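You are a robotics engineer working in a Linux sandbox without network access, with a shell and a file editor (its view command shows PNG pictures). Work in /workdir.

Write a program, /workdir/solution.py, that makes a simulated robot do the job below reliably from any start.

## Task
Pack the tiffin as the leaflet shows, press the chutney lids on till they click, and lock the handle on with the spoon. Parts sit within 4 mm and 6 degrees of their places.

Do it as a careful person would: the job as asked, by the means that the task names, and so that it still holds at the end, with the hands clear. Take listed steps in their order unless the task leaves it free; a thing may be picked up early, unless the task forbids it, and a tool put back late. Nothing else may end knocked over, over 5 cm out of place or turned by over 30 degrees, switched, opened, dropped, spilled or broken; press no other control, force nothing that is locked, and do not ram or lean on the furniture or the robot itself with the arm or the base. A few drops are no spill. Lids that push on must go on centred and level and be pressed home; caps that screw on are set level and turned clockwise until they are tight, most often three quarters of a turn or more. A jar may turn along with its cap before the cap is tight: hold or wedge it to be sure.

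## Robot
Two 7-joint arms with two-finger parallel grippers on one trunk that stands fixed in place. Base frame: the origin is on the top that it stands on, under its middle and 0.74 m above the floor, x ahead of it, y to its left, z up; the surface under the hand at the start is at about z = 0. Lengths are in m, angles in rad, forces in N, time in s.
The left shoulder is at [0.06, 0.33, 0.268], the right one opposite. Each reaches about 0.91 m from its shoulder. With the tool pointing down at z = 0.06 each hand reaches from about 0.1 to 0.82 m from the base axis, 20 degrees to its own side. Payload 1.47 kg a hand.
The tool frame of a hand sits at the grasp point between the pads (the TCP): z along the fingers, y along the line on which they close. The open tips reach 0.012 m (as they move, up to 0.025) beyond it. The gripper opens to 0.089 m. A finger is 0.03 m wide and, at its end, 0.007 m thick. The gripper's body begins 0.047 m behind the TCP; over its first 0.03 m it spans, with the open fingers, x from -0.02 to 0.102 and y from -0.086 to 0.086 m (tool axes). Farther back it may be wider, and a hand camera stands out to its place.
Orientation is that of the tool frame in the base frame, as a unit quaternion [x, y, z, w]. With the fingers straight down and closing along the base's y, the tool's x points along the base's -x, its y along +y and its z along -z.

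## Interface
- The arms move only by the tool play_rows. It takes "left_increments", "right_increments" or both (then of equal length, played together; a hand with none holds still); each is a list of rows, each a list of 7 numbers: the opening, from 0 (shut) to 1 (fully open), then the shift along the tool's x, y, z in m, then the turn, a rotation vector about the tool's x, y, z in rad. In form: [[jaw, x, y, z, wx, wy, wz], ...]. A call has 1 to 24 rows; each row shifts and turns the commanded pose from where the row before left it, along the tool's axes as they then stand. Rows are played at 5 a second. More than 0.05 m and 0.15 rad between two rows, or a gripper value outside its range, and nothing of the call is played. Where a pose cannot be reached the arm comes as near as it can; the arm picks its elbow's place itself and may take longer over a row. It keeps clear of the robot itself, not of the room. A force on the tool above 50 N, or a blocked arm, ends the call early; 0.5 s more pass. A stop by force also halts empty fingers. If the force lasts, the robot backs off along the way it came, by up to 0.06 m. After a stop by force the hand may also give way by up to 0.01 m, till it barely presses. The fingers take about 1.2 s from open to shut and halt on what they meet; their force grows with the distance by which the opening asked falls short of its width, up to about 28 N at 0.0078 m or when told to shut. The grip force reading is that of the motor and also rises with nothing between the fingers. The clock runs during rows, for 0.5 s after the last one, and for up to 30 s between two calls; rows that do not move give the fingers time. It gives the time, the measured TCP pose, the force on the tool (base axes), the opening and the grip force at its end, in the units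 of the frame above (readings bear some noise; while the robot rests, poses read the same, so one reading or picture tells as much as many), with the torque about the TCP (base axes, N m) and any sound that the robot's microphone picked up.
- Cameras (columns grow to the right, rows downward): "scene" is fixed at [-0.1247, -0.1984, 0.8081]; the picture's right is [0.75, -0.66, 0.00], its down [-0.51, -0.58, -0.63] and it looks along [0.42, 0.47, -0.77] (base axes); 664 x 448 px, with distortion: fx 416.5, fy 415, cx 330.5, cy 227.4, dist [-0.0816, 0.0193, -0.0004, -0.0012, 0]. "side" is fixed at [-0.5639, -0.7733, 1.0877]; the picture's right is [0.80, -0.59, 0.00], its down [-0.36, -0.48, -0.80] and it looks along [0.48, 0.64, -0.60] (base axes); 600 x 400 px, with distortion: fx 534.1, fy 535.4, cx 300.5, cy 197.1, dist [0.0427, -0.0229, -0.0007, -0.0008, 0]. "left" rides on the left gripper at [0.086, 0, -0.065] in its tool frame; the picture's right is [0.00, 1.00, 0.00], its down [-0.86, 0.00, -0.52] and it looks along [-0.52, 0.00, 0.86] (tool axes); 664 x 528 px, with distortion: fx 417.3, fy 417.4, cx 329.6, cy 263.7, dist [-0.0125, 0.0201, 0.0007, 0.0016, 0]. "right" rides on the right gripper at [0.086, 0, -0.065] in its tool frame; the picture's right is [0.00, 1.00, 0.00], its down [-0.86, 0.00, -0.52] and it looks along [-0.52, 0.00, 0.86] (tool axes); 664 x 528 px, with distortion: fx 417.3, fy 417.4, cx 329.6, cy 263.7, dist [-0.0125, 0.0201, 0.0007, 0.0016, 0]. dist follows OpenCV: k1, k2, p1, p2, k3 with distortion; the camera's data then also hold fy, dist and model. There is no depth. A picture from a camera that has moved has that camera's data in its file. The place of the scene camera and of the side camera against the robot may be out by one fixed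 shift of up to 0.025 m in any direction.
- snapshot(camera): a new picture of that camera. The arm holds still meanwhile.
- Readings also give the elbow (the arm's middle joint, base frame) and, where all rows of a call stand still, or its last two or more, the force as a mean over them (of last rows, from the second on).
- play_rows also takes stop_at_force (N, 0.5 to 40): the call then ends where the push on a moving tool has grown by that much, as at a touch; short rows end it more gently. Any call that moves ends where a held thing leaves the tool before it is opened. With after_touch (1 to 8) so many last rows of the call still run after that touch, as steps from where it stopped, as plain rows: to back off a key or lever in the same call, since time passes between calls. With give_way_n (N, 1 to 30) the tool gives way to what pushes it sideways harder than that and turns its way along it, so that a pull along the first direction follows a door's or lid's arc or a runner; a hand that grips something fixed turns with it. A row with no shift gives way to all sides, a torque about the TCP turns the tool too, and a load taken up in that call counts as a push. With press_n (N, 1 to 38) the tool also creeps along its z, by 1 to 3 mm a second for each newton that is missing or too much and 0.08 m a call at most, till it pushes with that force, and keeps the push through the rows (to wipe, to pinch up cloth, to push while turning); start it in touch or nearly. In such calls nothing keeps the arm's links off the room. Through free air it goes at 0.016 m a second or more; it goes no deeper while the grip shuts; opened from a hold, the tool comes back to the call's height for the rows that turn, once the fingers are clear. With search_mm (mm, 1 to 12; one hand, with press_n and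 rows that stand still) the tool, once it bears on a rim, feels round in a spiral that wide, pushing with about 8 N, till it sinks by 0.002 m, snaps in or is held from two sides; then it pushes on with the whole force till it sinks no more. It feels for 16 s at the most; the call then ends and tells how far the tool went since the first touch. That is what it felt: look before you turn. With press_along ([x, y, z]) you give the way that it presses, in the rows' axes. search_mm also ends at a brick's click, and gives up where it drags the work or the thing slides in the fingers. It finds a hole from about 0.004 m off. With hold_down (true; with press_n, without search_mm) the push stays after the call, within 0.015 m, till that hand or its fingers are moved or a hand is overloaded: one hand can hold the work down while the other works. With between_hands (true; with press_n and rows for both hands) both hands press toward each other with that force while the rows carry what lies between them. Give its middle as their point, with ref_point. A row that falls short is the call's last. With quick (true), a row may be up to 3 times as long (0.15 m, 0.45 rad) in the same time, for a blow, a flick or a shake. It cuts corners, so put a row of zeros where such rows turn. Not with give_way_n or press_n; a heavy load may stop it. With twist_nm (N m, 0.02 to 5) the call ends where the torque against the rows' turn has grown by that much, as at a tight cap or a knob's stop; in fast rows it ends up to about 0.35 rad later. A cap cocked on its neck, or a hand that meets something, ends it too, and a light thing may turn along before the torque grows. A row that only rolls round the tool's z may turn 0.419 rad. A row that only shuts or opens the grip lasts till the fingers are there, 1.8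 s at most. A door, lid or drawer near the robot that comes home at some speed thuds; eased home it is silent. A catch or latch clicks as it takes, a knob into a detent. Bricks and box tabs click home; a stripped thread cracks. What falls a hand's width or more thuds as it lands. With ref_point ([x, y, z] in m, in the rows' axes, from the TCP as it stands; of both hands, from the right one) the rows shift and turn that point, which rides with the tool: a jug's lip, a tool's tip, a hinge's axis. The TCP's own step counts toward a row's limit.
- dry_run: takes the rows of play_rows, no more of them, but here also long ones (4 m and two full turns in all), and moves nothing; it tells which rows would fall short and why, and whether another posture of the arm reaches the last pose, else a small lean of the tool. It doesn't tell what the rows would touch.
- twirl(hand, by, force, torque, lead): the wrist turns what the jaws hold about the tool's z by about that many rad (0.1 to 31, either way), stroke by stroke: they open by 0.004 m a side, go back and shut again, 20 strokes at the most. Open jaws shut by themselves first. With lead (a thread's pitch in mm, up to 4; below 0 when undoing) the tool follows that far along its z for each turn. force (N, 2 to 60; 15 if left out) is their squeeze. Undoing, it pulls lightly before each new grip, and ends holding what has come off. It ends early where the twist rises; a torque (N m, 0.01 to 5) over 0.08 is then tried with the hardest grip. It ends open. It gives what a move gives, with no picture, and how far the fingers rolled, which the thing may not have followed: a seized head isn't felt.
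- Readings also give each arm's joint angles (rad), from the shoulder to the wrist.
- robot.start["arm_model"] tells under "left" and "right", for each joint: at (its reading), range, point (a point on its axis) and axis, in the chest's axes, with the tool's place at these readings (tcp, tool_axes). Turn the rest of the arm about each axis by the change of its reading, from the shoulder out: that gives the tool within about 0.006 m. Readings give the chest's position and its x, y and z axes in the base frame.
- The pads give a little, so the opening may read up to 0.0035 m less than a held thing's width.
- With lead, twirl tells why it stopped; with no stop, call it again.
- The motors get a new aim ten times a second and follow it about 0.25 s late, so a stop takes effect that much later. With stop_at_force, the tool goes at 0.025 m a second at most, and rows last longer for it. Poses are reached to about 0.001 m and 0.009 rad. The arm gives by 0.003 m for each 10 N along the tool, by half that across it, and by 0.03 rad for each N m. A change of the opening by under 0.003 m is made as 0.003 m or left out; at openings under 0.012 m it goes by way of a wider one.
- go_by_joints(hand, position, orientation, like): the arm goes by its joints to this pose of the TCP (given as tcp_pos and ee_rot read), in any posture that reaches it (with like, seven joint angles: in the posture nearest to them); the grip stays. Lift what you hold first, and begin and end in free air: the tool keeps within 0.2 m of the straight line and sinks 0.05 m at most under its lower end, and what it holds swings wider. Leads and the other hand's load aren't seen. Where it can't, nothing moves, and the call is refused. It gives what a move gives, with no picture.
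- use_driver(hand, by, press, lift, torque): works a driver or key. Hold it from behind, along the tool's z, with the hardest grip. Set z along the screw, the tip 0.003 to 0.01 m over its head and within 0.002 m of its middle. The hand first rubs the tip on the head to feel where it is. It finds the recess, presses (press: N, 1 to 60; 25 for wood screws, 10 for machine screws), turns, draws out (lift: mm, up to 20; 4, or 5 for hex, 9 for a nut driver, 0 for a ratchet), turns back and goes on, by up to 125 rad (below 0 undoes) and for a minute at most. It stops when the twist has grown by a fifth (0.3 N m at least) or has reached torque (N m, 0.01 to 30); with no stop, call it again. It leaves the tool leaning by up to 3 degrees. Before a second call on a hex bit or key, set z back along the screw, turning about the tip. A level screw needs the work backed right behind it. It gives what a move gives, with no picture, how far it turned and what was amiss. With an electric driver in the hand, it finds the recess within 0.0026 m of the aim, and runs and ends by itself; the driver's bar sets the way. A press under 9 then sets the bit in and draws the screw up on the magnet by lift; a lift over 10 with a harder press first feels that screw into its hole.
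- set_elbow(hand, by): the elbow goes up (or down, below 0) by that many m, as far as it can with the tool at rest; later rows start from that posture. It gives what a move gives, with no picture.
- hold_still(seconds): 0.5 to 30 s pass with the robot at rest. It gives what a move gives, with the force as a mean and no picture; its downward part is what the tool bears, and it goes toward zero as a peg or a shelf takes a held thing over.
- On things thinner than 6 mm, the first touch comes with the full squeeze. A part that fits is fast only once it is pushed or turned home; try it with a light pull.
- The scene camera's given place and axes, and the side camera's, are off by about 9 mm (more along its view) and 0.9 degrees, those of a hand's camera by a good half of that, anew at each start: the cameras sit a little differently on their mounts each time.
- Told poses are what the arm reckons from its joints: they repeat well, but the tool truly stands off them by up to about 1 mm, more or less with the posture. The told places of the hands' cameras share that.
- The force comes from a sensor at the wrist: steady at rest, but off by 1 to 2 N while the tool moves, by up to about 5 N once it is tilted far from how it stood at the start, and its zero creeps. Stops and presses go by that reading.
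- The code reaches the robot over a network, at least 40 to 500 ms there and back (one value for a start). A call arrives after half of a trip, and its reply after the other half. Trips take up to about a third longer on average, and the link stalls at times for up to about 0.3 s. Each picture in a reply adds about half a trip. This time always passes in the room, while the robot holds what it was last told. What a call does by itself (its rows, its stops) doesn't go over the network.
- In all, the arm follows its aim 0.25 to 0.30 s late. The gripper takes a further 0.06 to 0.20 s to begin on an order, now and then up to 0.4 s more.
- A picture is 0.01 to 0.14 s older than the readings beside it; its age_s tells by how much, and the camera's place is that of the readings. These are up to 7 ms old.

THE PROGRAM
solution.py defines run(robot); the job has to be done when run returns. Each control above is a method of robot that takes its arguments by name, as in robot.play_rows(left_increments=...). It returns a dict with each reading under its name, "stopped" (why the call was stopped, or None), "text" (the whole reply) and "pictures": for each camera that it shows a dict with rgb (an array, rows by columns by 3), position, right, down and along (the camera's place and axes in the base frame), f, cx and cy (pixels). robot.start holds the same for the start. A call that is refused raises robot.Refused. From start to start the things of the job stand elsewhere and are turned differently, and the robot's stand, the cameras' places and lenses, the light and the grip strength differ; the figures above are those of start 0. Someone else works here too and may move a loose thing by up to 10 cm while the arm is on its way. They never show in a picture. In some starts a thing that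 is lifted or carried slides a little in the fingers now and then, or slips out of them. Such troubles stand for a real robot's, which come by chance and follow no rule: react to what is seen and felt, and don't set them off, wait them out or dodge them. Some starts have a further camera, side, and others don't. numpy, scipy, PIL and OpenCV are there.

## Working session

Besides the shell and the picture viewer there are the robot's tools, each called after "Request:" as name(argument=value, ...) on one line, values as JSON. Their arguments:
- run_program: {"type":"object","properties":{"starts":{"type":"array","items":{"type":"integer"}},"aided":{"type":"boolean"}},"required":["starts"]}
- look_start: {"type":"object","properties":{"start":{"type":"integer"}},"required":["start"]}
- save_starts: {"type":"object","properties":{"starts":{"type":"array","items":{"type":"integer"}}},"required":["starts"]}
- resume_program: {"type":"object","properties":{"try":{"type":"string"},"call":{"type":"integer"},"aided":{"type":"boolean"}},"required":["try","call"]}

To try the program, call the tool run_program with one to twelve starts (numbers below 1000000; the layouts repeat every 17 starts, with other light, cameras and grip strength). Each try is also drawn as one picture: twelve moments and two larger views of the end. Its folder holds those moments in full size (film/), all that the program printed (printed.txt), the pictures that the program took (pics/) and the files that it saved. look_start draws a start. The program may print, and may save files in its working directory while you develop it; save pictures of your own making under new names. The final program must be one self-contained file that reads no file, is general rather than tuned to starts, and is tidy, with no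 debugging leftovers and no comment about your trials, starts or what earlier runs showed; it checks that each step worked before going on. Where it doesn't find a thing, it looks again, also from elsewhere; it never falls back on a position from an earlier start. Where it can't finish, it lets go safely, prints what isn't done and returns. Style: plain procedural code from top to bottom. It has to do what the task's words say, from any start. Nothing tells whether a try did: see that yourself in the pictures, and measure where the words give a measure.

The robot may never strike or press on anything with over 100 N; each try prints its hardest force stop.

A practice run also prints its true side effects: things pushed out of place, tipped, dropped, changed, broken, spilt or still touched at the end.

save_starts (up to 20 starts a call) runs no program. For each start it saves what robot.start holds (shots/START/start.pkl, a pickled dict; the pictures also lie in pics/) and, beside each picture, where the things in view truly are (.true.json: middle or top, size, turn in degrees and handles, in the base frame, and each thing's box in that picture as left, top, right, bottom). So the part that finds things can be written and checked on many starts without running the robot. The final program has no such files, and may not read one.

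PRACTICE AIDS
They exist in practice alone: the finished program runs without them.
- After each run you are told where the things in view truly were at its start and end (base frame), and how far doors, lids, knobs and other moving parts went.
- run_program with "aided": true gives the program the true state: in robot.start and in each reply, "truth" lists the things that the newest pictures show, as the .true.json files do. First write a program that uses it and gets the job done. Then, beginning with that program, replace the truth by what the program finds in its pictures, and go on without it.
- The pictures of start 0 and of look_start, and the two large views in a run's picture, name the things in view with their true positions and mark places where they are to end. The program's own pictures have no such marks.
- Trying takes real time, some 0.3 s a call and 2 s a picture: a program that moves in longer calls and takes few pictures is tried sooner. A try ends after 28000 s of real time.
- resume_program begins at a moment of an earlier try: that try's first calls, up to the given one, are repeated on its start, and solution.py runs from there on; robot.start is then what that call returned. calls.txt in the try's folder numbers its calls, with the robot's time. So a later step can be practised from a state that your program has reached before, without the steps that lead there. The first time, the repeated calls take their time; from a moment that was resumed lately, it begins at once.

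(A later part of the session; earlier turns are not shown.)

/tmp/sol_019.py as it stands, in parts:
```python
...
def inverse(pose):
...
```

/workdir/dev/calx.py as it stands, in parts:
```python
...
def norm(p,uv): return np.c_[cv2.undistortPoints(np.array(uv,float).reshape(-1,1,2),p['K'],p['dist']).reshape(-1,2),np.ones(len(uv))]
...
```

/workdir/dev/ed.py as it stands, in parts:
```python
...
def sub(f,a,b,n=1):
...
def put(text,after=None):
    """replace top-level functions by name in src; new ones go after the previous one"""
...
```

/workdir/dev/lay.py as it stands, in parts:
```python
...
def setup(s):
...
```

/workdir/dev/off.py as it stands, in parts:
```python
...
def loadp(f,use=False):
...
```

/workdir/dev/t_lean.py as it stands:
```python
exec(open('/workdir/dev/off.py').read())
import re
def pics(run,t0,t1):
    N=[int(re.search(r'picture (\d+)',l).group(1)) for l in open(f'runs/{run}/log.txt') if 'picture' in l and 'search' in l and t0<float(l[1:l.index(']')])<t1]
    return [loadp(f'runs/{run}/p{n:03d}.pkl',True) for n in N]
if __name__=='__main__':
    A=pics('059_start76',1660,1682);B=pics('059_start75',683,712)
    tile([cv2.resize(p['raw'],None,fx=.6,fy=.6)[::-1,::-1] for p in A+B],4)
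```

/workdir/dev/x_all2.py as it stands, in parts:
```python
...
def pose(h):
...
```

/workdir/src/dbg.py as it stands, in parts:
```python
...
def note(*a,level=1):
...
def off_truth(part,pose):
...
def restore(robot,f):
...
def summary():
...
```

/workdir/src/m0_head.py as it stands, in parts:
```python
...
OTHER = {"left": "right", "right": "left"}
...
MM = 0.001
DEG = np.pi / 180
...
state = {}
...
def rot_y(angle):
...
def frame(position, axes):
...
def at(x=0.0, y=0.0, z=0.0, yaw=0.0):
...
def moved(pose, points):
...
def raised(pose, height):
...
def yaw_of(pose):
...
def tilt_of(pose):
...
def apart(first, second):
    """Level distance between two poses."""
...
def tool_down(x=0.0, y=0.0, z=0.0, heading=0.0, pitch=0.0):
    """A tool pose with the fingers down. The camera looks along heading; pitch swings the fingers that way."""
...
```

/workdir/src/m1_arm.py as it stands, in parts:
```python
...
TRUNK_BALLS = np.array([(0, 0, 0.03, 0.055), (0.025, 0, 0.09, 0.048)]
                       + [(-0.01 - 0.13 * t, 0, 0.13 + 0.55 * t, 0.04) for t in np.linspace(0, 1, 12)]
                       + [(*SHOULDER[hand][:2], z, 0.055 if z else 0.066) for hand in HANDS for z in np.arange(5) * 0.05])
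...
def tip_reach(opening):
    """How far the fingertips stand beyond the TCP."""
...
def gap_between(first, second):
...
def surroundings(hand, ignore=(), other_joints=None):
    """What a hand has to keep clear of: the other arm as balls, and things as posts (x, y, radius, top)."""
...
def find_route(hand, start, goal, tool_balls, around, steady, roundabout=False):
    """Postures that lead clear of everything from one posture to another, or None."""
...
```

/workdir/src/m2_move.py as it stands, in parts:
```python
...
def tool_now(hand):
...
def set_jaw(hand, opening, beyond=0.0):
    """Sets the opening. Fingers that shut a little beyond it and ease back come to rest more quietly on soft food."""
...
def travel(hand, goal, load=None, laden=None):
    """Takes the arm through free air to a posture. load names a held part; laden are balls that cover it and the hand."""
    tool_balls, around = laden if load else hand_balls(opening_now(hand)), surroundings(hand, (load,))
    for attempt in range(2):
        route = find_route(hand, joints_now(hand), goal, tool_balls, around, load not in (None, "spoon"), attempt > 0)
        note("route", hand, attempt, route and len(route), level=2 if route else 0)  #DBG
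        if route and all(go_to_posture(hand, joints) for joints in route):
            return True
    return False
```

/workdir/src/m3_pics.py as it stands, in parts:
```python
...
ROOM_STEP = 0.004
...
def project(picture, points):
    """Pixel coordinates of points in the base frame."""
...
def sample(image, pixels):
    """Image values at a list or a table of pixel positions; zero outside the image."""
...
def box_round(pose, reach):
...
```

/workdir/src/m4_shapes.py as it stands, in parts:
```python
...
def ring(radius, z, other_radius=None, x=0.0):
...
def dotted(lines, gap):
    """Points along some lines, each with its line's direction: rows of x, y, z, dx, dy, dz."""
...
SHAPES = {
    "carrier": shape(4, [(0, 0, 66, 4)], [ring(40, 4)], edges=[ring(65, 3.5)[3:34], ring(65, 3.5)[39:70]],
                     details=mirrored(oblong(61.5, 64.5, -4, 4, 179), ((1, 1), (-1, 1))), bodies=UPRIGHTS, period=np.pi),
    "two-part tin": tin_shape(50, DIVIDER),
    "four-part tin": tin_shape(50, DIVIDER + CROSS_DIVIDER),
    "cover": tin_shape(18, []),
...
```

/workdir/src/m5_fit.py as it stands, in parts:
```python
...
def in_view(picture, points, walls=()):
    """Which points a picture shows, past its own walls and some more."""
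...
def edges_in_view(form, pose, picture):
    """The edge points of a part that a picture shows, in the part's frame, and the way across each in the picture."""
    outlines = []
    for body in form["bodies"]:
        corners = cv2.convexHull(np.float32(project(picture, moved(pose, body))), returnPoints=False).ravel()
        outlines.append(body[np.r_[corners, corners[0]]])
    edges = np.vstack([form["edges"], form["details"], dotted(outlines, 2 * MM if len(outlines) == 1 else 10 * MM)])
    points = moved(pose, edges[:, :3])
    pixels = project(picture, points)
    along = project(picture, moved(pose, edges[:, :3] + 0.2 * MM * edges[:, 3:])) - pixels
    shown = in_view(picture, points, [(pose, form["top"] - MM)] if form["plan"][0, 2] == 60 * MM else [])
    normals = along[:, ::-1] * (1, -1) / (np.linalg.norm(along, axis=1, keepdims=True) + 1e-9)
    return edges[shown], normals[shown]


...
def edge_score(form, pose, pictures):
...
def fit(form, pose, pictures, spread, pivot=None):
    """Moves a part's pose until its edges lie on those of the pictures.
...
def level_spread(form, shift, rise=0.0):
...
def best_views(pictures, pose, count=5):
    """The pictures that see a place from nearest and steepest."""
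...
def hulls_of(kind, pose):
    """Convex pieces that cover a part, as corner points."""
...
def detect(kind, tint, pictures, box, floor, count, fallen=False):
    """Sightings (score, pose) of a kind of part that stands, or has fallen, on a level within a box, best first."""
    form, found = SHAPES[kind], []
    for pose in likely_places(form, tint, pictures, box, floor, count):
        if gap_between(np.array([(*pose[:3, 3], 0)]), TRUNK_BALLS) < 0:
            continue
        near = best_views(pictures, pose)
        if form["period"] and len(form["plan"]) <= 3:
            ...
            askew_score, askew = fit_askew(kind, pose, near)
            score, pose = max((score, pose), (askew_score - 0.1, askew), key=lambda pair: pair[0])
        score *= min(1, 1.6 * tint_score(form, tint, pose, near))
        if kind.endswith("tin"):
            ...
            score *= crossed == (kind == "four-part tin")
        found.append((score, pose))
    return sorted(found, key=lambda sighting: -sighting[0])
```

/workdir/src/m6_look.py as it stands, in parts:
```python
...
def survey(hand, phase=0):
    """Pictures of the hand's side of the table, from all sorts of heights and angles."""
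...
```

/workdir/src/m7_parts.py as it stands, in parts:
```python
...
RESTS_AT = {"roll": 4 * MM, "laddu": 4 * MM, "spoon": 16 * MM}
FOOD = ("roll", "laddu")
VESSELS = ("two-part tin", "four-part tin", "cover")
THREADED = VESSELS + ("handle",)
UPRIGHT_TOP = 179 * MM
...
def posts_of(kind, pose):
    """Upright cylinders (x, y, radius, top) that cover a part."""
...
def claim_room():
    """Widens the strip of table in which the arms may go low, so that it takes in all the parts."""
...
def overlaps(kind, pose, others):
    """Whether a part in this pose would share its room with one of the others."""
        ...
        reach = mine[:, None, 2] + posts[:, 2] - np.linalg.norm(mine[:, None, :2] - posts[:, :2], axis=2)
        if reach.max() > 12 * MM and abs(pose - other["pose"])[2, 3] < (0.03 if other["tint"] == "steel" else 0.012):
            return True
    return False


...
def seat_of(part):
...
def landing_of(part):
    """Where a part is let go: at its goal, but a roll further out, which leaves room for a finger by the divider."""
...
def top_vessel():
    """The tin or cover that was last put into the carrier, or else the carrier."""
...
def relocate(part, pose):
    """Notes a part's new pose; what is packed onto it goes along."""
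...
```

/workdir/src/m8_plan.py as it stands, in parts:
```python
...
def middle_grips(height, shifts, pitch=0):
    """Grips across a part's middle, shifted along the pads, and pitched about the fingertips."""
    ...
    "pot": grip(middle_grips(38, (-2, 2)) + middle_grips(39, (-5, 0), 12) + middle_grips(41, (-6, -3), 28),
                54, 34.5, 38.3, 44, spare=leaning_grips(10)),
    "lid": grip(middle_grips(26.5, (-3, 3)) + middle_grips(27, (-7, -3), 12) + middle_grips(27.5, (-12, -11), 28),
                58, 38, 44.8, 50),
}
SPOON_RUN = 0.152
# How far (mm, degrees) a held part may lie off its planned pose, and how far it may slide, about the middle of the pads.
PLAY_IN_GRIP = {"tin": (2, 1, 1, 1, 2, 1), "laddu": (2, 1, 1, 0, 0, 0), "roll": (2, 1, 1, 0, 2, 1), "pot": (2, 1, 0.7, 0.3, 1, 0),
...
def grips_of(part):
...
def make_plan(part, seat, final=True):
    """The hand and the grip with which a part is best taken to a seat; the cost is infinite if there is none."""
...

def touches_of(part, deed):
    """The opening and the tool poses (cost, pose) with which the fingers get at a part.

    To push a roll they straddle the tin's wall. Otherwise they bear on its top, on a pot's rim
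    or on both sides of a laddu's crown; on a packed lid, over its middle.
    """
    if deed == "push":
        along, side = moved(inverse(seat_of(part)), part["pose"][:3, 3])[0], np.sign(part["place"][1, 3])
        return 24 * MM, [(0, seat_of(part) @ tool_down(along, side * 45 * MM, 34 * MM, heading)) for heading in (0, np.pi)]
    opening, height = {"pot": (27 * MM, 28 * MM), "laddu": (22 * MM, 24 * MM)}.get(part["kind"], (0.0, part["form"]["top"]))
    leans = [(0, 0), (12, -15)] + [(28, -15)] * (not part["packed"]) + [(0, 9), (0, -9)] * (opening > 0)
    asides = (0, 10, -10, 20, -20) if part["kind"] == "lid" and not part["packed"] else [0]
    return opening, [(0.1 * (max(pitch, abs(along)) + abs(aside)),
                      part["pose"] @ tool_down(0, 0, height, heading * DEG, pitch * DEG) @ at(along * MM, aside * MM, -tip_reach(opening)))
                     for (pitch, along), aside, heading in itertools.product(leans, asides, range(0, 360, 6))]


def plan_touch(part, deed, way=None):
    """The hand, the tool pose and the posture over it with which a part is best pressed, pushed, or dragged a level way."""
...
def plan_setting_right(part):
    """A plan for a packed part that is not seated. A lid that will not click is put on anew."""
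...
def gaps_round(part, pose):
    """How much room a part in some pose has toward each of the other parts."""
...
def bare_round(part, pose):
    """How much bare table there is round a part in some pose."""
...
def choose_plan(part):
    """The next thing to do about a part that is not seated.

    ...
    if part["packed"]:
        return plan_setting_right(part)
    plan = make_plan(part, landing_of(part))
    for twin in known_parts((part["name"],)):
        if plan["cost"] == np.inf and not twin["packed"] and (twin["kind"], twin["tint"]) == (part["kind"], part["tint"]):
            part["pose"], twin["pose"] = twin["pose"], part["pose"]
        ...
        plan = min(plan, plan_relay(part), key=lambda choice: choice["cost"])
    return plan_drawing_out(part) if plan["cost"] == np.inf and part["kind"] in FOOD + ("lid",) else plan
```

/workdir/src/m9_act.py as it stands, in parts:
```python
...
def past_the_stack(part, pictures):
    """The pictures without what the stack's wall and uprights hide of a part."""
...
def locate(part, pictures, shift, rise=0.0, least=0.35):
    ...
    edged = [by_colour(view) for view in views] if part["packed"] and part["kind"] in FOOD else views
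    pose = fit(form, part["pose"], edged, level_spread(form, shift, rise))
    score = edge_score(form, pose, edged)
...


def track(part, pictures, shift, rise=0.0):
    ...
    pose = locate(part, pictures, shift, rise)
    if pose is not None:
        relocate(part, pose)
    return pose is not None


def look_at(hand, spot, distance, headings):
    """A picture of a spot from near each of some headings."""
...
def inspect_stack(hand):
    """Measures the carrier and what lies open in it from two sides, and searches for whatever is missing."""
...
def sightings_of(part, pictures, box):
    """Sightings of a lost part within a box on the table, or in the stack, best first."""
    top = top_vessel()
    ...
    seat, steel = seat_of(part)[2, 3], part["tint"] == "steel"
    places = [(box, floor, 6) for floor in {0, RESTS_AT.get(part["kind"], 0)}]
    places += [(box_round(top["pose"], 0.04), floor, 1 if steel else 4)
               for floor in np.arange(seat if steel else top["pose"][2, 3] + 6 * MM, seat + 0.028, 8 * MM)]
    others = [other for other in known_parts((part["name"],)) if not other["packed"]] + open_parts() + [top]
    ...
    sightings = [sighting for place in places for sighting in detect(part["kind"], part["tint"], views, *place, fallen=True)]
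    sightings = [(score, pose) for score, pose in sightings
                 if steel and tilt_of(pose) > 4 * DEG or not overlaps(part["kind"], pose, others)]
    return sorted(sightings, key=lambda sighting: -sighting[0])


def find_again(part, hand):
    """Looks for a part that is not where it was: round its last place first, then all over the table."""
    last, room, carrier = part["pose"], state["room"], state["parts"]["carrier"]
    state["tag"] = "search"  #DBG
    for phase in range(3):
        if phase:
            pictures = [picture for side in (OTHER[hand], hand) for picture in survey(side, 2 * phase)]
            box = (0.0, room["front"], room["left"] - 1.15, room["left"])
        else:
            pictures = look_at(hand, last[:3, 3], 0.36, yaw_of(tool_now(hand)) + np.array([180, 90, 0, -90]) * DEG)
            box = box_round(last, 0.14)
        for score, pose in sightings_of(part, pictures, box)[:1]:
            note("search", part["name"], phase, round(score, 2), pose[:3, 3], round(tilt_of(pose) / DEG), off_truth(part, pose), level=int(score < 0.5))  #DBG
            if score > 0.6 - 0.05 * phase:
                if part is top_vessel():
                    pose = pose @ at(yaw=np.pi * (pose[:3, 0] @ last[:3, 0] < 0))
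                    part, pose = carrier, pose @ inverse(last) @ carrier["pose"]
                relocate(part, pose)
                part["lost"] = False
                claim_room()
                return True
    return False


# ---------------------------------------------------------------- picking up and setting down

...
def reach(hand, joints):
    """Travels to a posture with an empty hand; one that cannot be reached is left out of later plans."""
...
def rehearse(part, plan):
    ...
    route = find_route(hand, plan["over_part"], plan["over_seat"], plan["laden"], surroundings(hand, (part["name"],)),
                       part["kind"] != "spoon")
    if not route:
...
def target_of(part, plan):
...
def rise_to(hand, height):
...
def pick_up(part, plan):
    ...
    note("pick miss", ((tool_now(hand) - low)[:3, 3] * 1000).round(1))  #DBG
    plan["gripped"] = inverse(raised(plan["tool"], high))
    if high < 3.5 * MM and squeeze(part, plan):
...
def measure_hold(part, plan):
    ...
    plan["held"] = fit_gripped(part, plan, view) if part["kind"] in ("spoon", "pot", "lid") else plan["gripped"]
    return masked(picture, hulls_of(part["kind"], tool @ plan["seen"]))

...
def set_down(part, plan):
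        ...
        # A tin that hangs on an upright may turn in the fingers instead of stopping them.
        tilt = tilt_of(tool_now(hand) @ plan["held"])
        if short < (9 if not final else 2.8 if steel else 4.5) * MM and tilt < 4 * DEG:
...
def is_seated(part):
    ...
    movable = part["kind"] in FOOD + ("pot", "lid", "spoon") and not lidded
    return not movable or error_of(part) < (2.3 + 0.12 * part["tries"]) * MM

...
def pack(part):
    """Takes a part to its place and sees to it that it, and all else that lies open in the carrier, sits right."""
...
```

View /workdir/pics/a.png

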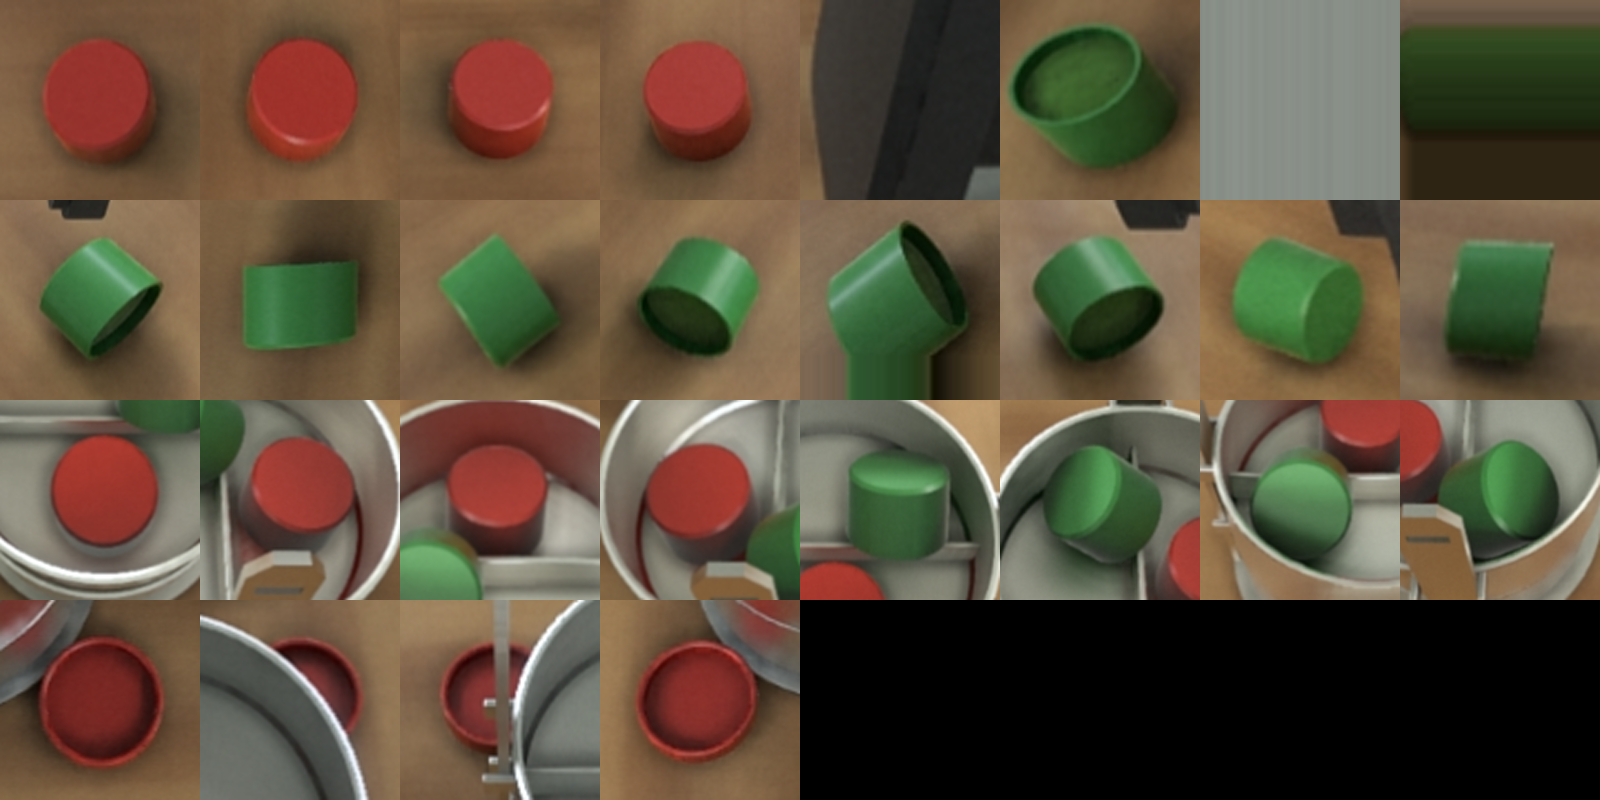

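```bash
cd /workdir; python3 - <<'E'
exec(open('dev/ed.py').read())
sub('m0','FOOD = ("roll", "laddu")\n','FOOD = ("roll", "laddu")\nCUPS = ("pot", "lid")\n')
sub('m5','''    edges = np.vstack([form["edges"], form["details"], dotted(outlines, 2 * MM if len(outlines) == 1 else 10 * MM)])
''','''    edges = dotted(outlines, 2 * MM if len(outlines) == 1 else 10 * MM)
    if not outlines or facing(picture, pose @ at(z=form["top"])) > 0:
        edges = np.vstack([form["edges"], form["details"], edges])
''')
put('''
def facing(picture, pose):
    """How squarely a pose's z axis points at a picture's camera, from -1 to 1."""
    eye = moved(inverse(pose), picture["pose"][:3, 3])
    return eye[2] / np.linalg.norm(eye)
''',after='in_view')
put('''
def tipped(form, tilt):
    """The pose of a round part that touches the ground at some tilt, with its middle over the origin."""
    height = form["top"] / 2 * abs(np.cos(tilt)) + form["plan"][0, 2] * np.sin(tilt)
    return frame((0, 0, height), rot_y(tilt)) @ at(z=-form["top"] / 2)


def hollowness(form, pose, pictures):
    """How many times brighter the rim at the top of a pot or lid looks than what lies just inside it."""
    rings, ratios = [moved(pose, ring(form["plan"][0, 2] - inset * MM, form["top"])) for inset in (1.2, 4)], []
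    for picture in pictures:
        rim, inside = (sample(picture["rgb"], project(picture, points)).max(axis=1) + 1 for points in rings)
        ratios += list((rim / inside)[in_view(picture, rings[0]) & (facing(picture, pose) > 0.25)])
    return np.median(ratios) if len(ratios) > 30 else 1.06


def right_way_round(kind, pose, pictures):
    """The pose, turned over if it is that of a pot or lid whose hollow shows at the wrong end."""
    if kind not in CUPS:
        return pose
    ends = (pose, pose @ tipped(SHAPES[kind], np.pi))
    return (max if kind == "pot" else min)(ends, key=lambda end: hollowness(SHAPES[kind], end, pictures))


def fit_askew(kind, pose, pictures):
    """The score and the pose, near a level one, of a part that may have landed on something, lean on it or lie on its side."""
    form, fits = SHAPES[kind], [(0, pose)]
    tilts, step, play = ((0,), 360, 0) if kind == "laddu" else ((12, 40, 90), 30, 9) if kind in CUPS else ((6, 18), 60, 4)
    for tilt, way in itertools.product(tilts, np.arange(0, 360, step) * DEG):
        start = pose @ at(yaw=way) @ tipped(form, tilt * DEG) @ at(yaw=-way)
        askew = fit(form, start, pictures, [3 * MM] * 3 + [play * DEG] * 3, start @ at(z=form["top"] / 2))
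        if np.vstack(hulls_of(kind, askew))[:, 2].min() > pose[2, 3] - 4 * MM:
            fits.append((edge_score(form, askew, pictures), askew))
    return max(fits, key=lambda pair: pair[0])
''',after='hulls_of')
sub('m5','        found.append((score, pose))\n','        found.append((score, right_way_round(kind, pose, near) if fallen else pose))\n')
E
cat > dev/t_hol.py <<'E'
exec(open('/workdir/dev/t_lean.py').read().split("if __name__")[0])
import time
def hol(part,p,A):
    V=best_views(past_the_stack(part,A),p);return [round(hollowness(part['form'],q,V),2) for q in (p,p@tipped(part['form'],np.pi))]
for run,t0,t1,name,c in (('059_start74',814,845,'red pot',None),('059_start74',1003,1089,'green pot',(.24,.2)),('059_start74',1089,1202,'green pot',(.24,.2)),('059_start76',1000,1028,'green pot',None),('059_start76',1000,1028,'red pot',None),('059_start74',1274,1303,'red lid',None),('059_start76',1340,1368,'red lid',None)):
    A=pics(run,t0,t1);part=state['parts'][name];part['packed']=False;t=time.time()
    for s,p in sightings_of(part,A,box_round(at(*c) if c else part['pose'],.14))[:2]:print(name,round(s,2),p[:3,3],off_truth(part,p),round(tilt_of(p)/DEG),hol(part,p,A),round(time.time()-t),flush=True)
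E
timeout 560 python3 dev/t_hol.py
```

```text
Traceback (most recent call last):
  File "<stdin>", line 2, in <module>
  File "<string>", line 6, in sub
AssertionError: ('/workdir/src/m0_head.py', 'FOOD = ("roll", "laddu")\n')
Traceback (most recent call last):
  File "/workdir/dev/t_hol.py", line 7, in <module>
    for s,p in sightings_of(part,A,box_round(at(*c) if c else part['pose'],.14))[:2]:print(name,round(s,2),p[:3,3],off_truth(part,p),round(tilt_of(p)/DEG),hol(part,p,A),round(time.time()-t),flush=True)
                                                                                                                                                           ~~~^^^^^^^^^^
  File "/workdir/dev/t_hol.py", line 4, in hol
    V=best_views(past_the_stack(part,A),p);return [round(hollowness(part['form'],q,V),2) for q in (p,p@tipped(part['form'],np.pi))]
                                                                                                       ^^^^^^
NameError: name 'tipped' is not defined
```

```bash
cd /workdir; cat > dev/t_hol2.py <<'E'
exec(open('/workdir/dev/off.py').read())
for d in sorted(glob.glob('runs/05[6789]_*')):
    F=sorted(glob.glob(d+'/p*.pkl'))
    if len(F)<40:continue
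    loadp(F[34],True);A=[loadp(f) for f in F[12:30]];o=[]
    for n in ('red pot','green pot','red lid','green lid'):
        q=state['parts'][n];p=q['pose']
        if p is not None:o.append('%.2f'%hollowness(q['form'],p,best_views(A,p)))
    print(d[5:],*o)
E
python3 dev/t_hol2.py
```

```text
Traceback (most recent call last):
  File "/workdir/dev/t_hol2.py", line 8, in <module>
    if p is not None:o.append('%.2f'%hollowness(q['form'],p,best_views(A,p)))
                                     ^^^^^^^^^^
NameError: name 'hollowness' is not defined
```

```bash
cd /workdir; python3 - <<'E'
exec(open('dev/ed.py').read())
sub('m7','FOOD = ("roll", "laddu")\n','FOOD = ("roll", "laddu")\nCUPS = ("pot", "lid")\n')
sub('m5','''    edges = np.vstack([form["edges"], form["details"], dotted(outlines, 2 * MM if len(outlines) == 1 else 10 * MM)])
''','''    edges = dotted(outlines, 2 * MM if len(outlines) == 1 else 10 * MM)
    if not outlines or facing(picture, pose @ at(z=form["top"])) > 0:
        edges = np.vstack([form["edges"], form["details"], edges])
''')
put('''
def facing(picture, pose):
    """How squarely a pose's z axis points at a picture's camera, from -1 to 1."""
    eye = moved(inverse(pose), picture["pose"][:3, 3])
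    return eye[2] / np.linalg.norm(eye)
''',after='in_view')
put('''
def tipped(form, tilt):
    """The pose of a round part that touches the ground at some tilt, with its middle over the origin."""
    height = form["top"] / 2 * abs(np.cos(tilt)) + form["plan"][0, 2] * np.sin(tilt)
    return frame((0, 0, height), rot_y(tilt)) @ at(z=-form["top"] / 2)


def hollowness(form, pose, pictures):
    """How many times brighter the rim at the top of a pot or lid looks than what lies just inside it."""
    rings, ratios = [moved(pose, ring(form["plan"][0, 2] - inset * MM, form["top"])) for inset in (1.2, 4)], []
    for picture in pictures:
        rim, inside = (sample(picture["rgb"], project(picture, points)).max(axis=1) + 1 for points in rings)
        ratios += list((rim / inside)[in_view(picture, rings[0]) & (facing(picture, pose) > 0.25)])
    return np.median(ratios) if len(ratios) > 30 else 1.06


def right_way_round(kind, pose, pictures):
    """The pose, turned over if it is that of a pot or lid whose hollow shows at the wrong end."""
    if kind not in CUPS:
        return pose
    ends = (pose, pose @ tipped(SHAPES[kind], np.pi))
    return (max if kind == "pot" else min)(ends, key=lambda end: hollowness(SHAPES[kind], end, pictures))


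def fit_askew(kind, pose, pictures):
    """The score and the pose, near a level one, of a part that may have landed on something, lean on it or lie on its side."""
    form, fits = SHAPES[kind], [(0, pose)]
    tilts, step, play = ((0,), 360, 0) if kind == "laddu" else ((12, 40, 90), 30, 9) if kind in CUPS else ((6, 18), 60, 4)
    for tilt, way in itertools.product(tilts, np.arange(0, 360, step) * DEG):
        start = pose @ at(yaw=way) @ tipped(form, tilt * DEG) @ at(yaw=-way)
        askew = fit(form, start, pictures, [3 * MM] * 3 + [play * DEG] * 3, start @ at(z=form["top"] / 2))
        if np.vstack(hulls_of(kind, askew))[:, 2].min() > pose[2, 3] - 4 * MM:
            fits.append((edge_score(form, askew, pictures), askew))
    return max(fits, key=lambda pair: pair[0])
''',after='hulls_of')
sub('m5','        found.append((score, pose))\n','        found.append((score, right_way_round(kind, pose, near) if fallen else pose))\n')
E
(python3 dev/t_hol2.py > /tmp/h2.txt 2>&1 &) ; timeout 560 python3 dev/t_hol.py; cat /tmp/h2.txt
```

```text
red pot 0.73 [ 0.4391 -0.1514  0.027 ] [ 0.1  0.4 -1. ] y0.0 t180/180 180 [1.06, np.float32(0.89)] 0
red pot 0.04 [ 0.2725 -0.2474  0.028 ] [-166.5   96.4    0. ] y0.0 t180/180 180 [1.06, np.float32(0.97)] 0
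green pot 0.63 [0.244  0.1891 0.0193] [-0.3 -0.6  1.1] y0.0 t89/89 89 [np.float32(1.39), 1.06] 3
green pot 0.04 [0.2963 0.054  0.09  ] [ 54.3 150.   56. ] y0.0 t89/180 180 [1.06, np.float32(0.93)] 3
green pot 0.56 [0.244  0.1892 0.0198] [-0.4  0.1  1. ] y0.0 t89/88 88 [np.float32(1.56), np.float32(1.01)] 5
green pot 0.05 [0.3291 0.0613 0.0281] [ 87.1 142.7  -5.9] y0.0 t89/180 180 [1.06, np.float32(1.0)] 5
green pot 0.55 [0.2535 0.0814 0.0899] [ 1.   1.5 -2.5] y0.0 t140/140 140 [1.06, np.float32(0.88)] 28
green pot 0.36 [0.2538 0.0869 0.0912] [ 0.8  3.1 -4.8] y0.0 t140/180 180 [1.06, np.float32(0.93)] 28
red pot 0.74 [0.2796 0.1332 0.0825] [ 0.6 -0.2 -1.5] y0.0 t177/180 180 [1.06, np.float32(0.77)] 15
red pot 0.4 [0.2802 0.1312 0.0899] [1.2 1.8 5.9] y0.0 t177/180 180 [1.06, np.float32(0.95)] 15
red lid 0.76 [ 0.2448 -0.0396  0.0098] None 180 [1.06, np.float32(1.63)] 15
red lid 0.44 [0.3291 0.0202 0.0706] None 0 [np.float32(0.9), 1.06] 15
red lid 0.36 [0.2832 0.1353 0.0718] None 0 [np.float32(0.88), 1.06] 22
red lid 0.29 [0.2836 0.1337 0.0797] None 0 [np.float32(0.93), 1.06] 22
056_start57 1.33 1.35 0.91 0.93
056_start58 1.21 1.36 0.90 0.88
056_start59 1.28 1.52 0.92 0.93
056_start60 1.33 1.42 0.95 0.92
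056_start61 1.39 1.46 0.90 0.89
056_start62 1.31 1.34 0.90 0.90
057_start60 1.32 1.45 0.95 0.91
057_start61 1.45 1.51 0.90 0.88
057_start63 1.35 1.44 0.88 0.90
057_start64 1.33 1.46 0.89 0.88
058_start65 1.34 1.28 0.91 0.92
058_start66 1.17 1.42 0.89 0.91
058_start67 1.47 1.31 0.91 0.89
058_start68 1.42 1.51 0.90 0.92
058_start69 1.32 1.48 0.92 0.87
058_start70 1.27 1.32 0.90 0.91
058_start71 1.52 1.41 0.92 0.93
058_start72 1.18 1.45 0.90 0.91
059_start73 1.08 1.22 0.88 0.93
059_start74 1.35 1.26 0.90 0.93
059_start75 1.39 1.34 0.90 0.88
059_start76 1.32 1.55 0.91 0.91
```

```bash
cd /workdir; python3 - <<'E'
exec(open('dev/ed.py').read())
sub('m5','else 1.06','else 1.02')
put('''
def lowest_of(kind, pose):
    return np.vstack(hulls_of(kind, pose))[:, 2].min()
''',after='hulls_of')
sub('m5','if np.vstack(hulls_of(kind, askew))[:, 2].min() > pose','if lowest_of(kind, askew) > pose')
sub('m5','''            score, pose = max((score, pose), (askew_score - 0.1, askew), key=lambda pair: pair[0])
''','''            if askew_score > score + 0.1:
                score, pose = askew_score - 0.05, askew
''')
sub('m7','''        if reach.max() > 12 * MM and abs(pose - other["pose"])[2, 3] < (0.03 if other["tint"] == "steel" else 0.012):''',
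'''        step = abs(lowest_of(kind, pose) - other["pose"][2, 3])
        if reach.max() > 12 * MM and step < (0.03 if other["tint"] == "steel" else 0.012):''')
put('''
def is_toppled(part):
    return tilt_of(part["pose"]) > 25 * DEG


def rides_level(part):
    """Whether the tool has to keep its lean while it carries a part."""
    return part["kind"] != "spoon" and not is_toppled(part)
''',after='error_of')
sub('m2','load not in (None, "spoon"), attempt > 0)','level, attempt > 0)')
sub('m2','''    for attempt in range(2):
''','''    level = load is not None and rides_level(state["parts"][load])
    for attempt in range(2):
''')
sub('m9','''                       part["kind"] != "spoon")''','''                       rides_level(part))''')
put('''
def leaning_grips(height, along=6):
    """Grips that take a part's middle with the end of the pads, and keep their low corner at some height."""
    return [tool_down(0, 0, (height + (15 - along) * abs(np.sin(pitch)) + 7 * np.cos(pitch)) * MM, 0, pitch)
            @ at(-np.sign(pitch) * along * MM, 0, -17 * MM) for pitch in np.array([25, 38, -52]) * DEG]


def turning_grips(kind, leaning, straight):
    """Grips for a pot or lid however it lies. The leaning ones let it be given a quarter turn."""
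    over, aside = (inverse(tipped(SHAPES[kind], tilt)) for tilt in (np.pi, np.pi / 2))
    tools = leaning + [aside @ tool for tool in middle_grips(35, [0])]
    return tools + [over @ tool for tool in tools + straight]
''')
sub('m8','spare=leaning_grips(10)),','spare=turning_grips("pot", leaning_grips(4, 1), middle_grips(40, (-3, 3)))),')
sub('m8','''                58, 38, 44.8, 50),''','''                58, 38, 44.8, 50, spare=turning_grips("lid", leaning_grips(1.8, 5), middle_grips(26.5, (-3, 3)))),''')
put('''
def plan_relay(part, tilt=0.0):
    """A plan that sets a part down on a free spot from which it can be taken to its seat.

    If it is set down at a tilt, it only has to be possible to give it the next quarter turn there.
    """
    handy, tried, best = at(0.4, state["parts"]["carrier"]["pose"][1, 3] / 2), [part["pose"]], {"cost": np.inf}
    yaws = np.array([180, 135, -135, 90, -90]) * DEG if tilt else np.arange(0, part["form"]["period"] + 0.01, np.pi / 4)
    spots = [at(x, y, 0, yaw) for x in np.arange(0.2, 0.5, 0.04) for y in np.arange(-0.2, 0.45, 0.04) for yaw in yaws]
    for spot in sorted(spots, key=lambda spot: apart(spot, handy)):
        if bare_round(part, spot) < 0.015 or gaps_round(part, spot).min() < 0.015:
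            continue
        if any(apart(spot, other) < 0.05 and abs(yaw_of(spot) - yaw_of(other)) < 0.1 for other in tried):
            continue
        tried.append(spot)
        rest = spot @ tipped(part["form"], tilt)
        after = spot @ tipped(part["form"], tilt - np.pi / 2) if tilt else landing_of(part)
        onward = make_plan(dict(part, pose=rest), after, final=not tilt)["cost"]
        plan = make_plan(part, rest, final=False) if onward < best["cost"] else best
        if plan["cost"] + onward < best["cost"]:
            best = dict(plan, cost=plan["cost"] + onward)
        if len(tried) >= (4 if best["cost"] < np.inf else 30):
            break
    return best


def plan_righting(part):
    """A plan that stands a toppled pot or lid up, or else lays it so that this can be done in the next steps."""
    plan = {"cost": np.inf}
    for tilt in (0, np.pi / 2, np.pi):
        if plan["cost"] == np.inf and -60 * DEG < tilt_of(part["pose"]) - tilt < 120 * DEG:
            plan = plan_relay(part, tilt)
    return plan
''')
sub('m8','''        return plan_setting_right(part)
''','''        return plan_setting_right(part)
    if part["kind"] in CUPS and tilt_of(part["pose"]) > 60 * DEG:
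        return plan_righting(part)
''')
sub('m8','and part["kind"] in FOOD + ("lid",) else plan','and part["kind"] not in VESSELS else plan')
put('''
def touches_of(part, deed):
    """The opening and the tool poses (cost, pose) with which the fingers get at a part.

    To push a roll they straddle the tin's wall. Otherwise they bear on its top, on a pot's rim
    or on both sides of a laddu's crown; if the part is packed, over its middle.
    """
    if deed == "push":
        along, side = moved(inverse(seat_of(part)), part["pose"][:3, 3])[0], np.sign(part["place"][1, 3])
        return 24 * MM, [(0, seat_of(part) @ tool_down(along, side * 45 * MM, 34 * MM, heading)) for heading in (0, np.pi)]
    opening, points = TOUCH_POINTS[part["kind"]]
    leans = [(0, 0), (12, -15)] + [(28, -15)] * (not part["packed"]) + [(0, 9), (0, -9)] * (opening > 0)
    asides = (0, 10, -10, 20, -20) if part["kind"] == "lid" and not part["packed"] else [0]
    return opening * MM, [(0.1 * ((pitch or abs(along)) + abs(aside)),
                           part["pose"] @ tool_down(*np.multiply(point, MM), heading * DEG, pitch * DEG)
                           @ at(along * MM, aside * MM, -tip_reach(opening * MM)))
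                          for point, (pitch, along), aside, heading in itertools.product(points, leans, asides, range(0, 360, 6))]
''')
sub('m8','SPOON_RUN = 0.152\n','''# The opening with which the fingertips bear on a part, and the points at which they may (mm).
TOUCH_POINTS = {"roll": (0, [(0, 0, 22)]), "laddu": (22, [(0, 0, 24)]), "pot": (27, [(0, 0, 28)]), "lid": (0, [(0, 0, 10)]),
                "handle": (0, [(68, 0, 3), (-68, 0, 3), (0, 0, 50)]), "spoon": (0, [(20, 0, 3), (-70, 0, 3)])}
SPOON_RUN = 0.152
''')
sub('m9','edged, level_spread(form, shift, rise))','edged, level_spread(form, shift, rise), at(*part["pose"][:3, 3]))')
sub('m9','''            if pose is not None:
                part["place"]''','''            if pose is not None and right_way_round(part["kind"], pose, past_the_stack(part, pictures)) is pose:
                part["place"]''')
sub('m9','plan["gripped"] = inverse(raised(plan["tool"], high))','plan["gripped"] = inverse(raised(low, high)) @ part["pose"]')
sub('m9','tilt = tilt_of(tool_now(hand) @ plan["held"])','tilt = tilt_of(inverse(target_of(part, plan)) @ tool_now(hand) @ plan["held"])')
sub('m9','np.arange(seat if steel else top["pose"][2, 3] + 6 * MM, seat + 0.028, 8 * MM)]','levels]')
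sub('m9','''    places = [(box, floor, 6)''','''    levels = np.arange(seat, UPRIGHT_TOP, 9 * MM) if steel else np.arange(top["pose"][2, 3] + 6 * MM, seat + 0.028, 8 * MM)
    places = [(box, floor, 6)''')
sub('m9','''1 if steel else 4)
               for floor in levels]''','1 if steel else 4) for floor in levels]')
put('''
def find_again(part, hand):
    """Looks for a part that is not where it was: round its last place, then all over the table and round the best sighting."""
    last, room, carrier = part["pose"], state["room"], state["parts"]["carrier"]
    state["tag"] = "search"  #DBG
    pose = last
    for phase, least in enumerate((0.6, 0.7, 0.54, 0.7, 0.5)):
        if phase % 2:
            pictures = [picture for side in (OTHER[hand], hand) for picture in survey(side, phase + 1)]
            box = (0.0, room["front"], room["left"] - 1.15, room["left"])
        else:
            pictures = look_at(hand, pose[:3, 3], 0.36, yaw_of(tool_now(hand)) + np.array([180, 90, 0, -90]) * DEG)
            box = box_round(pose, 0.14)
        score, pose = max(sightings_of(part, pictures, box), key=lambda sighting: sighting[0], default=(0, last))
        note("search", part["name"], phase, round(score, 2), pose[:3, 3], round(tilt_of(pose) / DEG), off_truth(part, pose), level=int(score < least))  #DBG
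        if score > least:
            if part is top_vessel():
                pose = pose @ at(yaw=np.pi * (pose[:3, 0] @ last[:3, 0] < 0))
                part, pose = carrier, pose @ inverse(last) @ carrier["pose"]
            relocate(part, pose)
            part["lost"] = False
            claim_room()
            return True
    return False
''')
sub('m9','''    sightings = [(score, pose) for score, pose in sightings
                 if steel and tilt_of(pose) > 4 * DEG or not overlaps(part["kind"], pose, others)]
    return sorted(sightings, key=lambda sighting: -sighting[0])''','''    return [(score, pose) for score, pose in sightings
            if (steel and tilt_of(pose) > 4 * DEG) or not overlaps(part["kind"], pose, others)]''')
sub('m9','within a box on the table, or in the stack, best first."""','within a box on the table, or in the stack."""')
E
cat > dev/t_right.py <<'E'
exec(open('dev/lay.py').read())
import time,collections
rng=state['chance']=np.random.default_rng(int(sys.argv[1]));C=collections.Counter()
for s in map(int,sys.argv[1:]):
    setup(s);R=state['room'];R['free']=np.float32(ndimage.distance_transform_edt(R['bare']) * ROOM_STEP)
    c=state['parts']['carrier']['pose']
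    for part in list(state['parts'].values())[1:]:
        part.update(fast=True,tries=0,misses=1)
        if part['pose'] is not None and part['kind'] in CUPS+('handle',):
            keep=part['pose']
            for k in range(400):
                u=rng.uniform(0,1)**2;xy=c[:2,3]+u*(keep-c)[:2,3]+rng.normal(0,.06,2);P=at(*xy,0,rng.uniform(0,7))
                q=posts_of(part['kind'],P)
                if gaps_round(part,P).min()<.001 or (q[:,0]-q[:,2]).min()<0.02 or (q[:,0]+q[:,2]).max()>R['front']-.02 or (q[:,1]+q[:,2]).max()>R['left']-.01 or any(((q[:,0]+q[:,2]>f)&(q[:,1]+q[:,2]>lo)&(q[:,1]-q[:,2]<hi)).any() for f,lo,hi in R['leaflets']) or gap_between(q[:,[0,1,3,2]],TRUNK_BALLS)<0:continue
                tl=0 if part['kind']=='handle' else np.pi/2 if part['name']=='red pot' else np.pi
                part['pose']=P@tipped(part['form'],tl);claim_room();t=time.time();r=[round(tl/DEG)]
                for i in range(5):
                    plan=choose_plan(part)
                    if plan['cost']==np.inf:r.append('INF');break
                    if 'low' in plan:r.append('drag');part['pose']=at(*plan['way'])@part['pose'];continue
                    h=plan['hand'];ok=find_route(h,plan['over_part'],plan['over_seat'],plan['laden'],surroundings(h,(part['name'],),state['parked'][OTHER[h]]),rides_level(part))
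                    if plan['spot'] is None:r.append('ok');break
                    part['pose']=plan['spot'];r.append(f"{h[0]}{tilt_of(part['pose'])/DEG:.0f}"+('' if ok else '!route'))
                print(s,part['name'],P[:2,3].round(2),'d',round(apart(P,c)*1000),'gap',round(gaps_round(part,P).min()*1000),*r,round(time.time()-t),'s',flush=True)
                break
        part['pose']=seat_of(part);part['packed']=True
E
(timeout 400 python3 dev/t_right.py 1 2 3 > /tmp/r1.txt 2>&1 &) ; timeout 400 python3 dev/t_right.py 4 5 6; sleep 5; cat /tmp/r1.txt
```

```text
4 red pot [ 0.5  -0.13] d 430 gap 14 90 l90 l0 ok 39 s
4 green pot [ 0.22 -0.02] d 140 gap 54 180 l90 l0 ok 20 s
4 red lid [0.36 0.04] d 228 gap 31 180 l90 l0 ok 22 s
4 handle [0.37 0.1 ] d 239 gap 119 0 ok 0 s
5 red pot [ 0.36 -0.07] d 205 gap 109 90 l0 ok 8 s
5 green pot [0.18 0.02] d 132 gap 46 180 l90 l0 ok 33 s
5 red lid [0.18 0.06] d 102 gap 13 180 l90 r0 ok 14 s
5 handle [0.4  0.25] d 187 gap 52 0 ok 0 s
6 red pot [ 0.43 -0.23] d 287 gap 38 90 l0 ok 7 s
6 green pot [ 0.21 -0.05] d 124 gap 38 180 l90 r0 ok 24 s
6 red lid [0.41 0.01] d 115 gap 5 180 l180 l90 r0 ok 95 s
6 handle [ 0.44 -0.01] d 146 gap 25 0 ok 0 s
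1 red pot [0.34 0.2 ] d 144 gap 14 90 l0 ok 9 s
1 green pot [0.27 0.43] d 122 gap 35 180 l90 l0 ok 17 s
1 red lid [0.44 0.13] d 260 gap 10 180 l90 r0 ok 17 s
1 handle [0.43 0.28] d 185 gap 75 0 ok 0 s
2 red pot [0.44 0.08] d 224 gap 20 90 l90 l0 ok 55 s
2 green pot [0.12 0.1 ] d 178 gap 89 180 l90 l0 ok 21 s
2 red lid [ 0.61 -0.06] d 446 gap 135 180 l90 l0 ok 16 s
2 handle [0.34 0.11] d 137 gap 19 0 ok 0 s
3 red pot [ 0.22 -0.12] d 140 gap 54 90 r0 ok 7 s
3 green pot [ 0.35 -0.08] d 104 gap 18 180 l90 r0 ok 41 s
3 red lid [ 0.41 -0.32] d 341 gap 19 180 r90 r0 ok 30 s
3 handle [ 0.41 -0.03] d 120 gap 11 0 ok 0 s
```

```bash
cd /workdir; for r in 059_start74 059_start75 059_start76 058_start67 058_start69 054_start53; do echo $r; grep -a -A1 "picture.*failed" runs/$r/log.txt | grep -v "^--" | paste - - | awk '{print "  ",$1,$3,$4,$9,$10}' | tr -d '\n'; echo; done
cat > dev/mkres.sh <<'E'
#!/bin/bash
# mkres.sh run pic "lost part" "pack1,pack2"
cat > dev/x.py <<F

def run(robot):
    restore(robot,SAVED);state['tag']='';P=state['parts'];hand=state['at work']
    if "$3":
        q=P["$3"];q.update(lost=True,packed=False,misses=1,pose=at(*tool_now(hand)[:2,3]));set_jaw(hand,grips_of(q)['loose']);rise_to(hand,.23)
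    print(inspect_stack(hand))
    for n in "$4".split(','):print(n,pack(P[n]),state['now']['time_s'])
    summary()
F
python3 dev/build.py runs/$1/p$2.pkl dev/x.py
E
chmod +x dev/mkres.sh
```

```text
059_start74
   [232.6] 34 right lower tin   [462.2] 50 right first roll   [606.1] 58 right second roll   [763.3] 68 left middle tin   [815.4] 73 left red pot   [977.1] 90 right green pot   [1275.1] 137 left red lid   [1649.4] 150 left red lid   [2061.5] 163 left red lid   [2479.4] 176 left red lid   [2890.6] 189 left red lid   [3300.0] 202 left red lid   [3702.9] 215 left red lid   [4110.8] 228 left red lid   [4194.9] 232 left upper tin   [4589.0] 271 right first laddu   [4755.7] 282 right second laddu   [5037.2] 306 left third laddu   [5172.8] 314 left fourth laddu   [5306.0] 326 left cover [   [5477.9] 343 left handle [
059_start75
   [249.9] 35 right lower tin   [326.5] 41 right first roll   [467.1] 50 left second roll   [684.1] 67 left middle tin
059_start76
   [242.3] 35 right lower tin   [474.4] 50 right first roll   [680.2] 60 right second roll   [835.1] 70 left middle tin   [894.5] 75 left red pot   [1001.3] 84 left green pot   [1337.8] 132 right red lid   [1649.1] 179 left upper tin
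058_start67
   [734.6] 67 left red pot   [1060.7] 84 right red lid   [1345.4] 96 right red lid   [1632.9] 108 right red lid   [1913.2] 120 right red lid   [2194.5] 132 right red lid   [2475.8] 144 right red lid   [2771.8] 156 right red lid   [3067.3] 168 right red lid
058_start69
   [1819.2] 132 left second laddu
054_start53
   [1106.9] 84 right red pot
```

```bash
cd /workdir; dev/mkres.sh 059_start74 073 "red pot" "red pot"
```

```text
resume at call 423 failed
2191 lines
```

Request:
resume_program(try="059_start74", call=423, aided=true)

```text
start 74: the program ran to its end; ended at 1116 s after 152 calls; force stops 0; side effects: none; picture: runs/060_start74/film.png
truly, at the start (base frame, m): tiffin carrier middle [0.302, 0.028, 0.09], turned -90.0 degrees; two-part tiffin tin middle [0.295, 0.191, 0.025], turned -83.0 degrees; two-part tiffin tin middle [0.221, 0.397, 0.025], turned 75.0 degrees; four-part tiffin tin middle [0.45, 0.295, 0.025], turned -87.0 degrees; shallow tiffin cover middle [0.449, 0.105, 0.009], turned -84.0 degrees; carrying handle middle [0.464, -0.041, 0.025], turned 0.0 degrees; locking spoon middle [0.493, -0.269, 0.019], turned -96.0 degrees; cheela roll middle [0.299, -0.133, 0.015], turned -2.0 degrees; cheela roll middle [0.299, -0.193, 0.015], turned 3.0 degrees; laddu middle [0.268, -0.252, 0.019], turned 90.0 degrees; laddu middle [0.268, -0.314, 0.019], turned 160.0 degrees; laddu middle [0.33, -0.252, 0.019], turned -130.0 degrees; laddu middle [0.33, -0.314, 0.019], turned -60.0 degrees; mint chutney pot middle [0.156, 0.0, 0.014], turned 48.0 degrees; tomato chutney pot middle [0.424, -0.21, 0.014], turned 34.0 degrees; chutney pot lid middle [0.604, -0.351, 0.005], turned 105.0 degrees
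truly, at the end (base frame, m): tiffin carrier middle [0.305, 0.023, 0.09], turned -93.0 degrees; two-part tiffin tin middle [0.304, 0.023, 0.029], turned 87.0 degrees; two-part tiffin tin middle [0.304, 0.022, 0.073], turned 87.0 degrees; four-part tiffin tin middle [0.45, 0.295, 0.025], turned -87.0 degrees; shallow tiffin cover middle [0.472, 0.091, 0.009], turned -81.0 degrees; carrying handle middle [0.464, -0.041, 0.025], turned 0.0 degrees; locking spoon middle [0.493, -0.269, 0.019], turned -96.0 degrees; cheela roll middle [0.324, 0.022, 0.021], turned 86.0 degrees; cheela roll middle [0.284, 0.023, 0.021], turned 87.0 degrees; laddu middle [0.268, -0.252, 0.019], turned 90.0 degrees; laddu middle [0.268, -0.314, 0.019], turned 160.0 degrees; laddu middle [0.339, -0.254, 0.018], turned -126.0 degrees; laddu middle [0.335, -0.306, 0.018], turned -56.0 degrees; mint chutney pot middle [0.156, 0.0, 0.014], turned 48.0 degrees; tomato chutney pot middle [0.332, 0.022, 0.068], turned -156.0 degrees; chutney pot lid middle [0.604, -0.351, 0.005], turned 105.0 degrees
True
red pot True 1115.9
END tin1.0 rol0.0 rol2.3 tin1.4 pot1.5 pot134.3 lid503.8 tin321.7/y6 lad271.6/t35 lad313.2 lad312.9/t35 lad271.5 cov225.9/y12 han230.1/y-87 spo363.4/y-3
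{'refused': 1, 'search': 5, 'SHOVED': 2, 'lowered': 3, ' plan ': 3}
```

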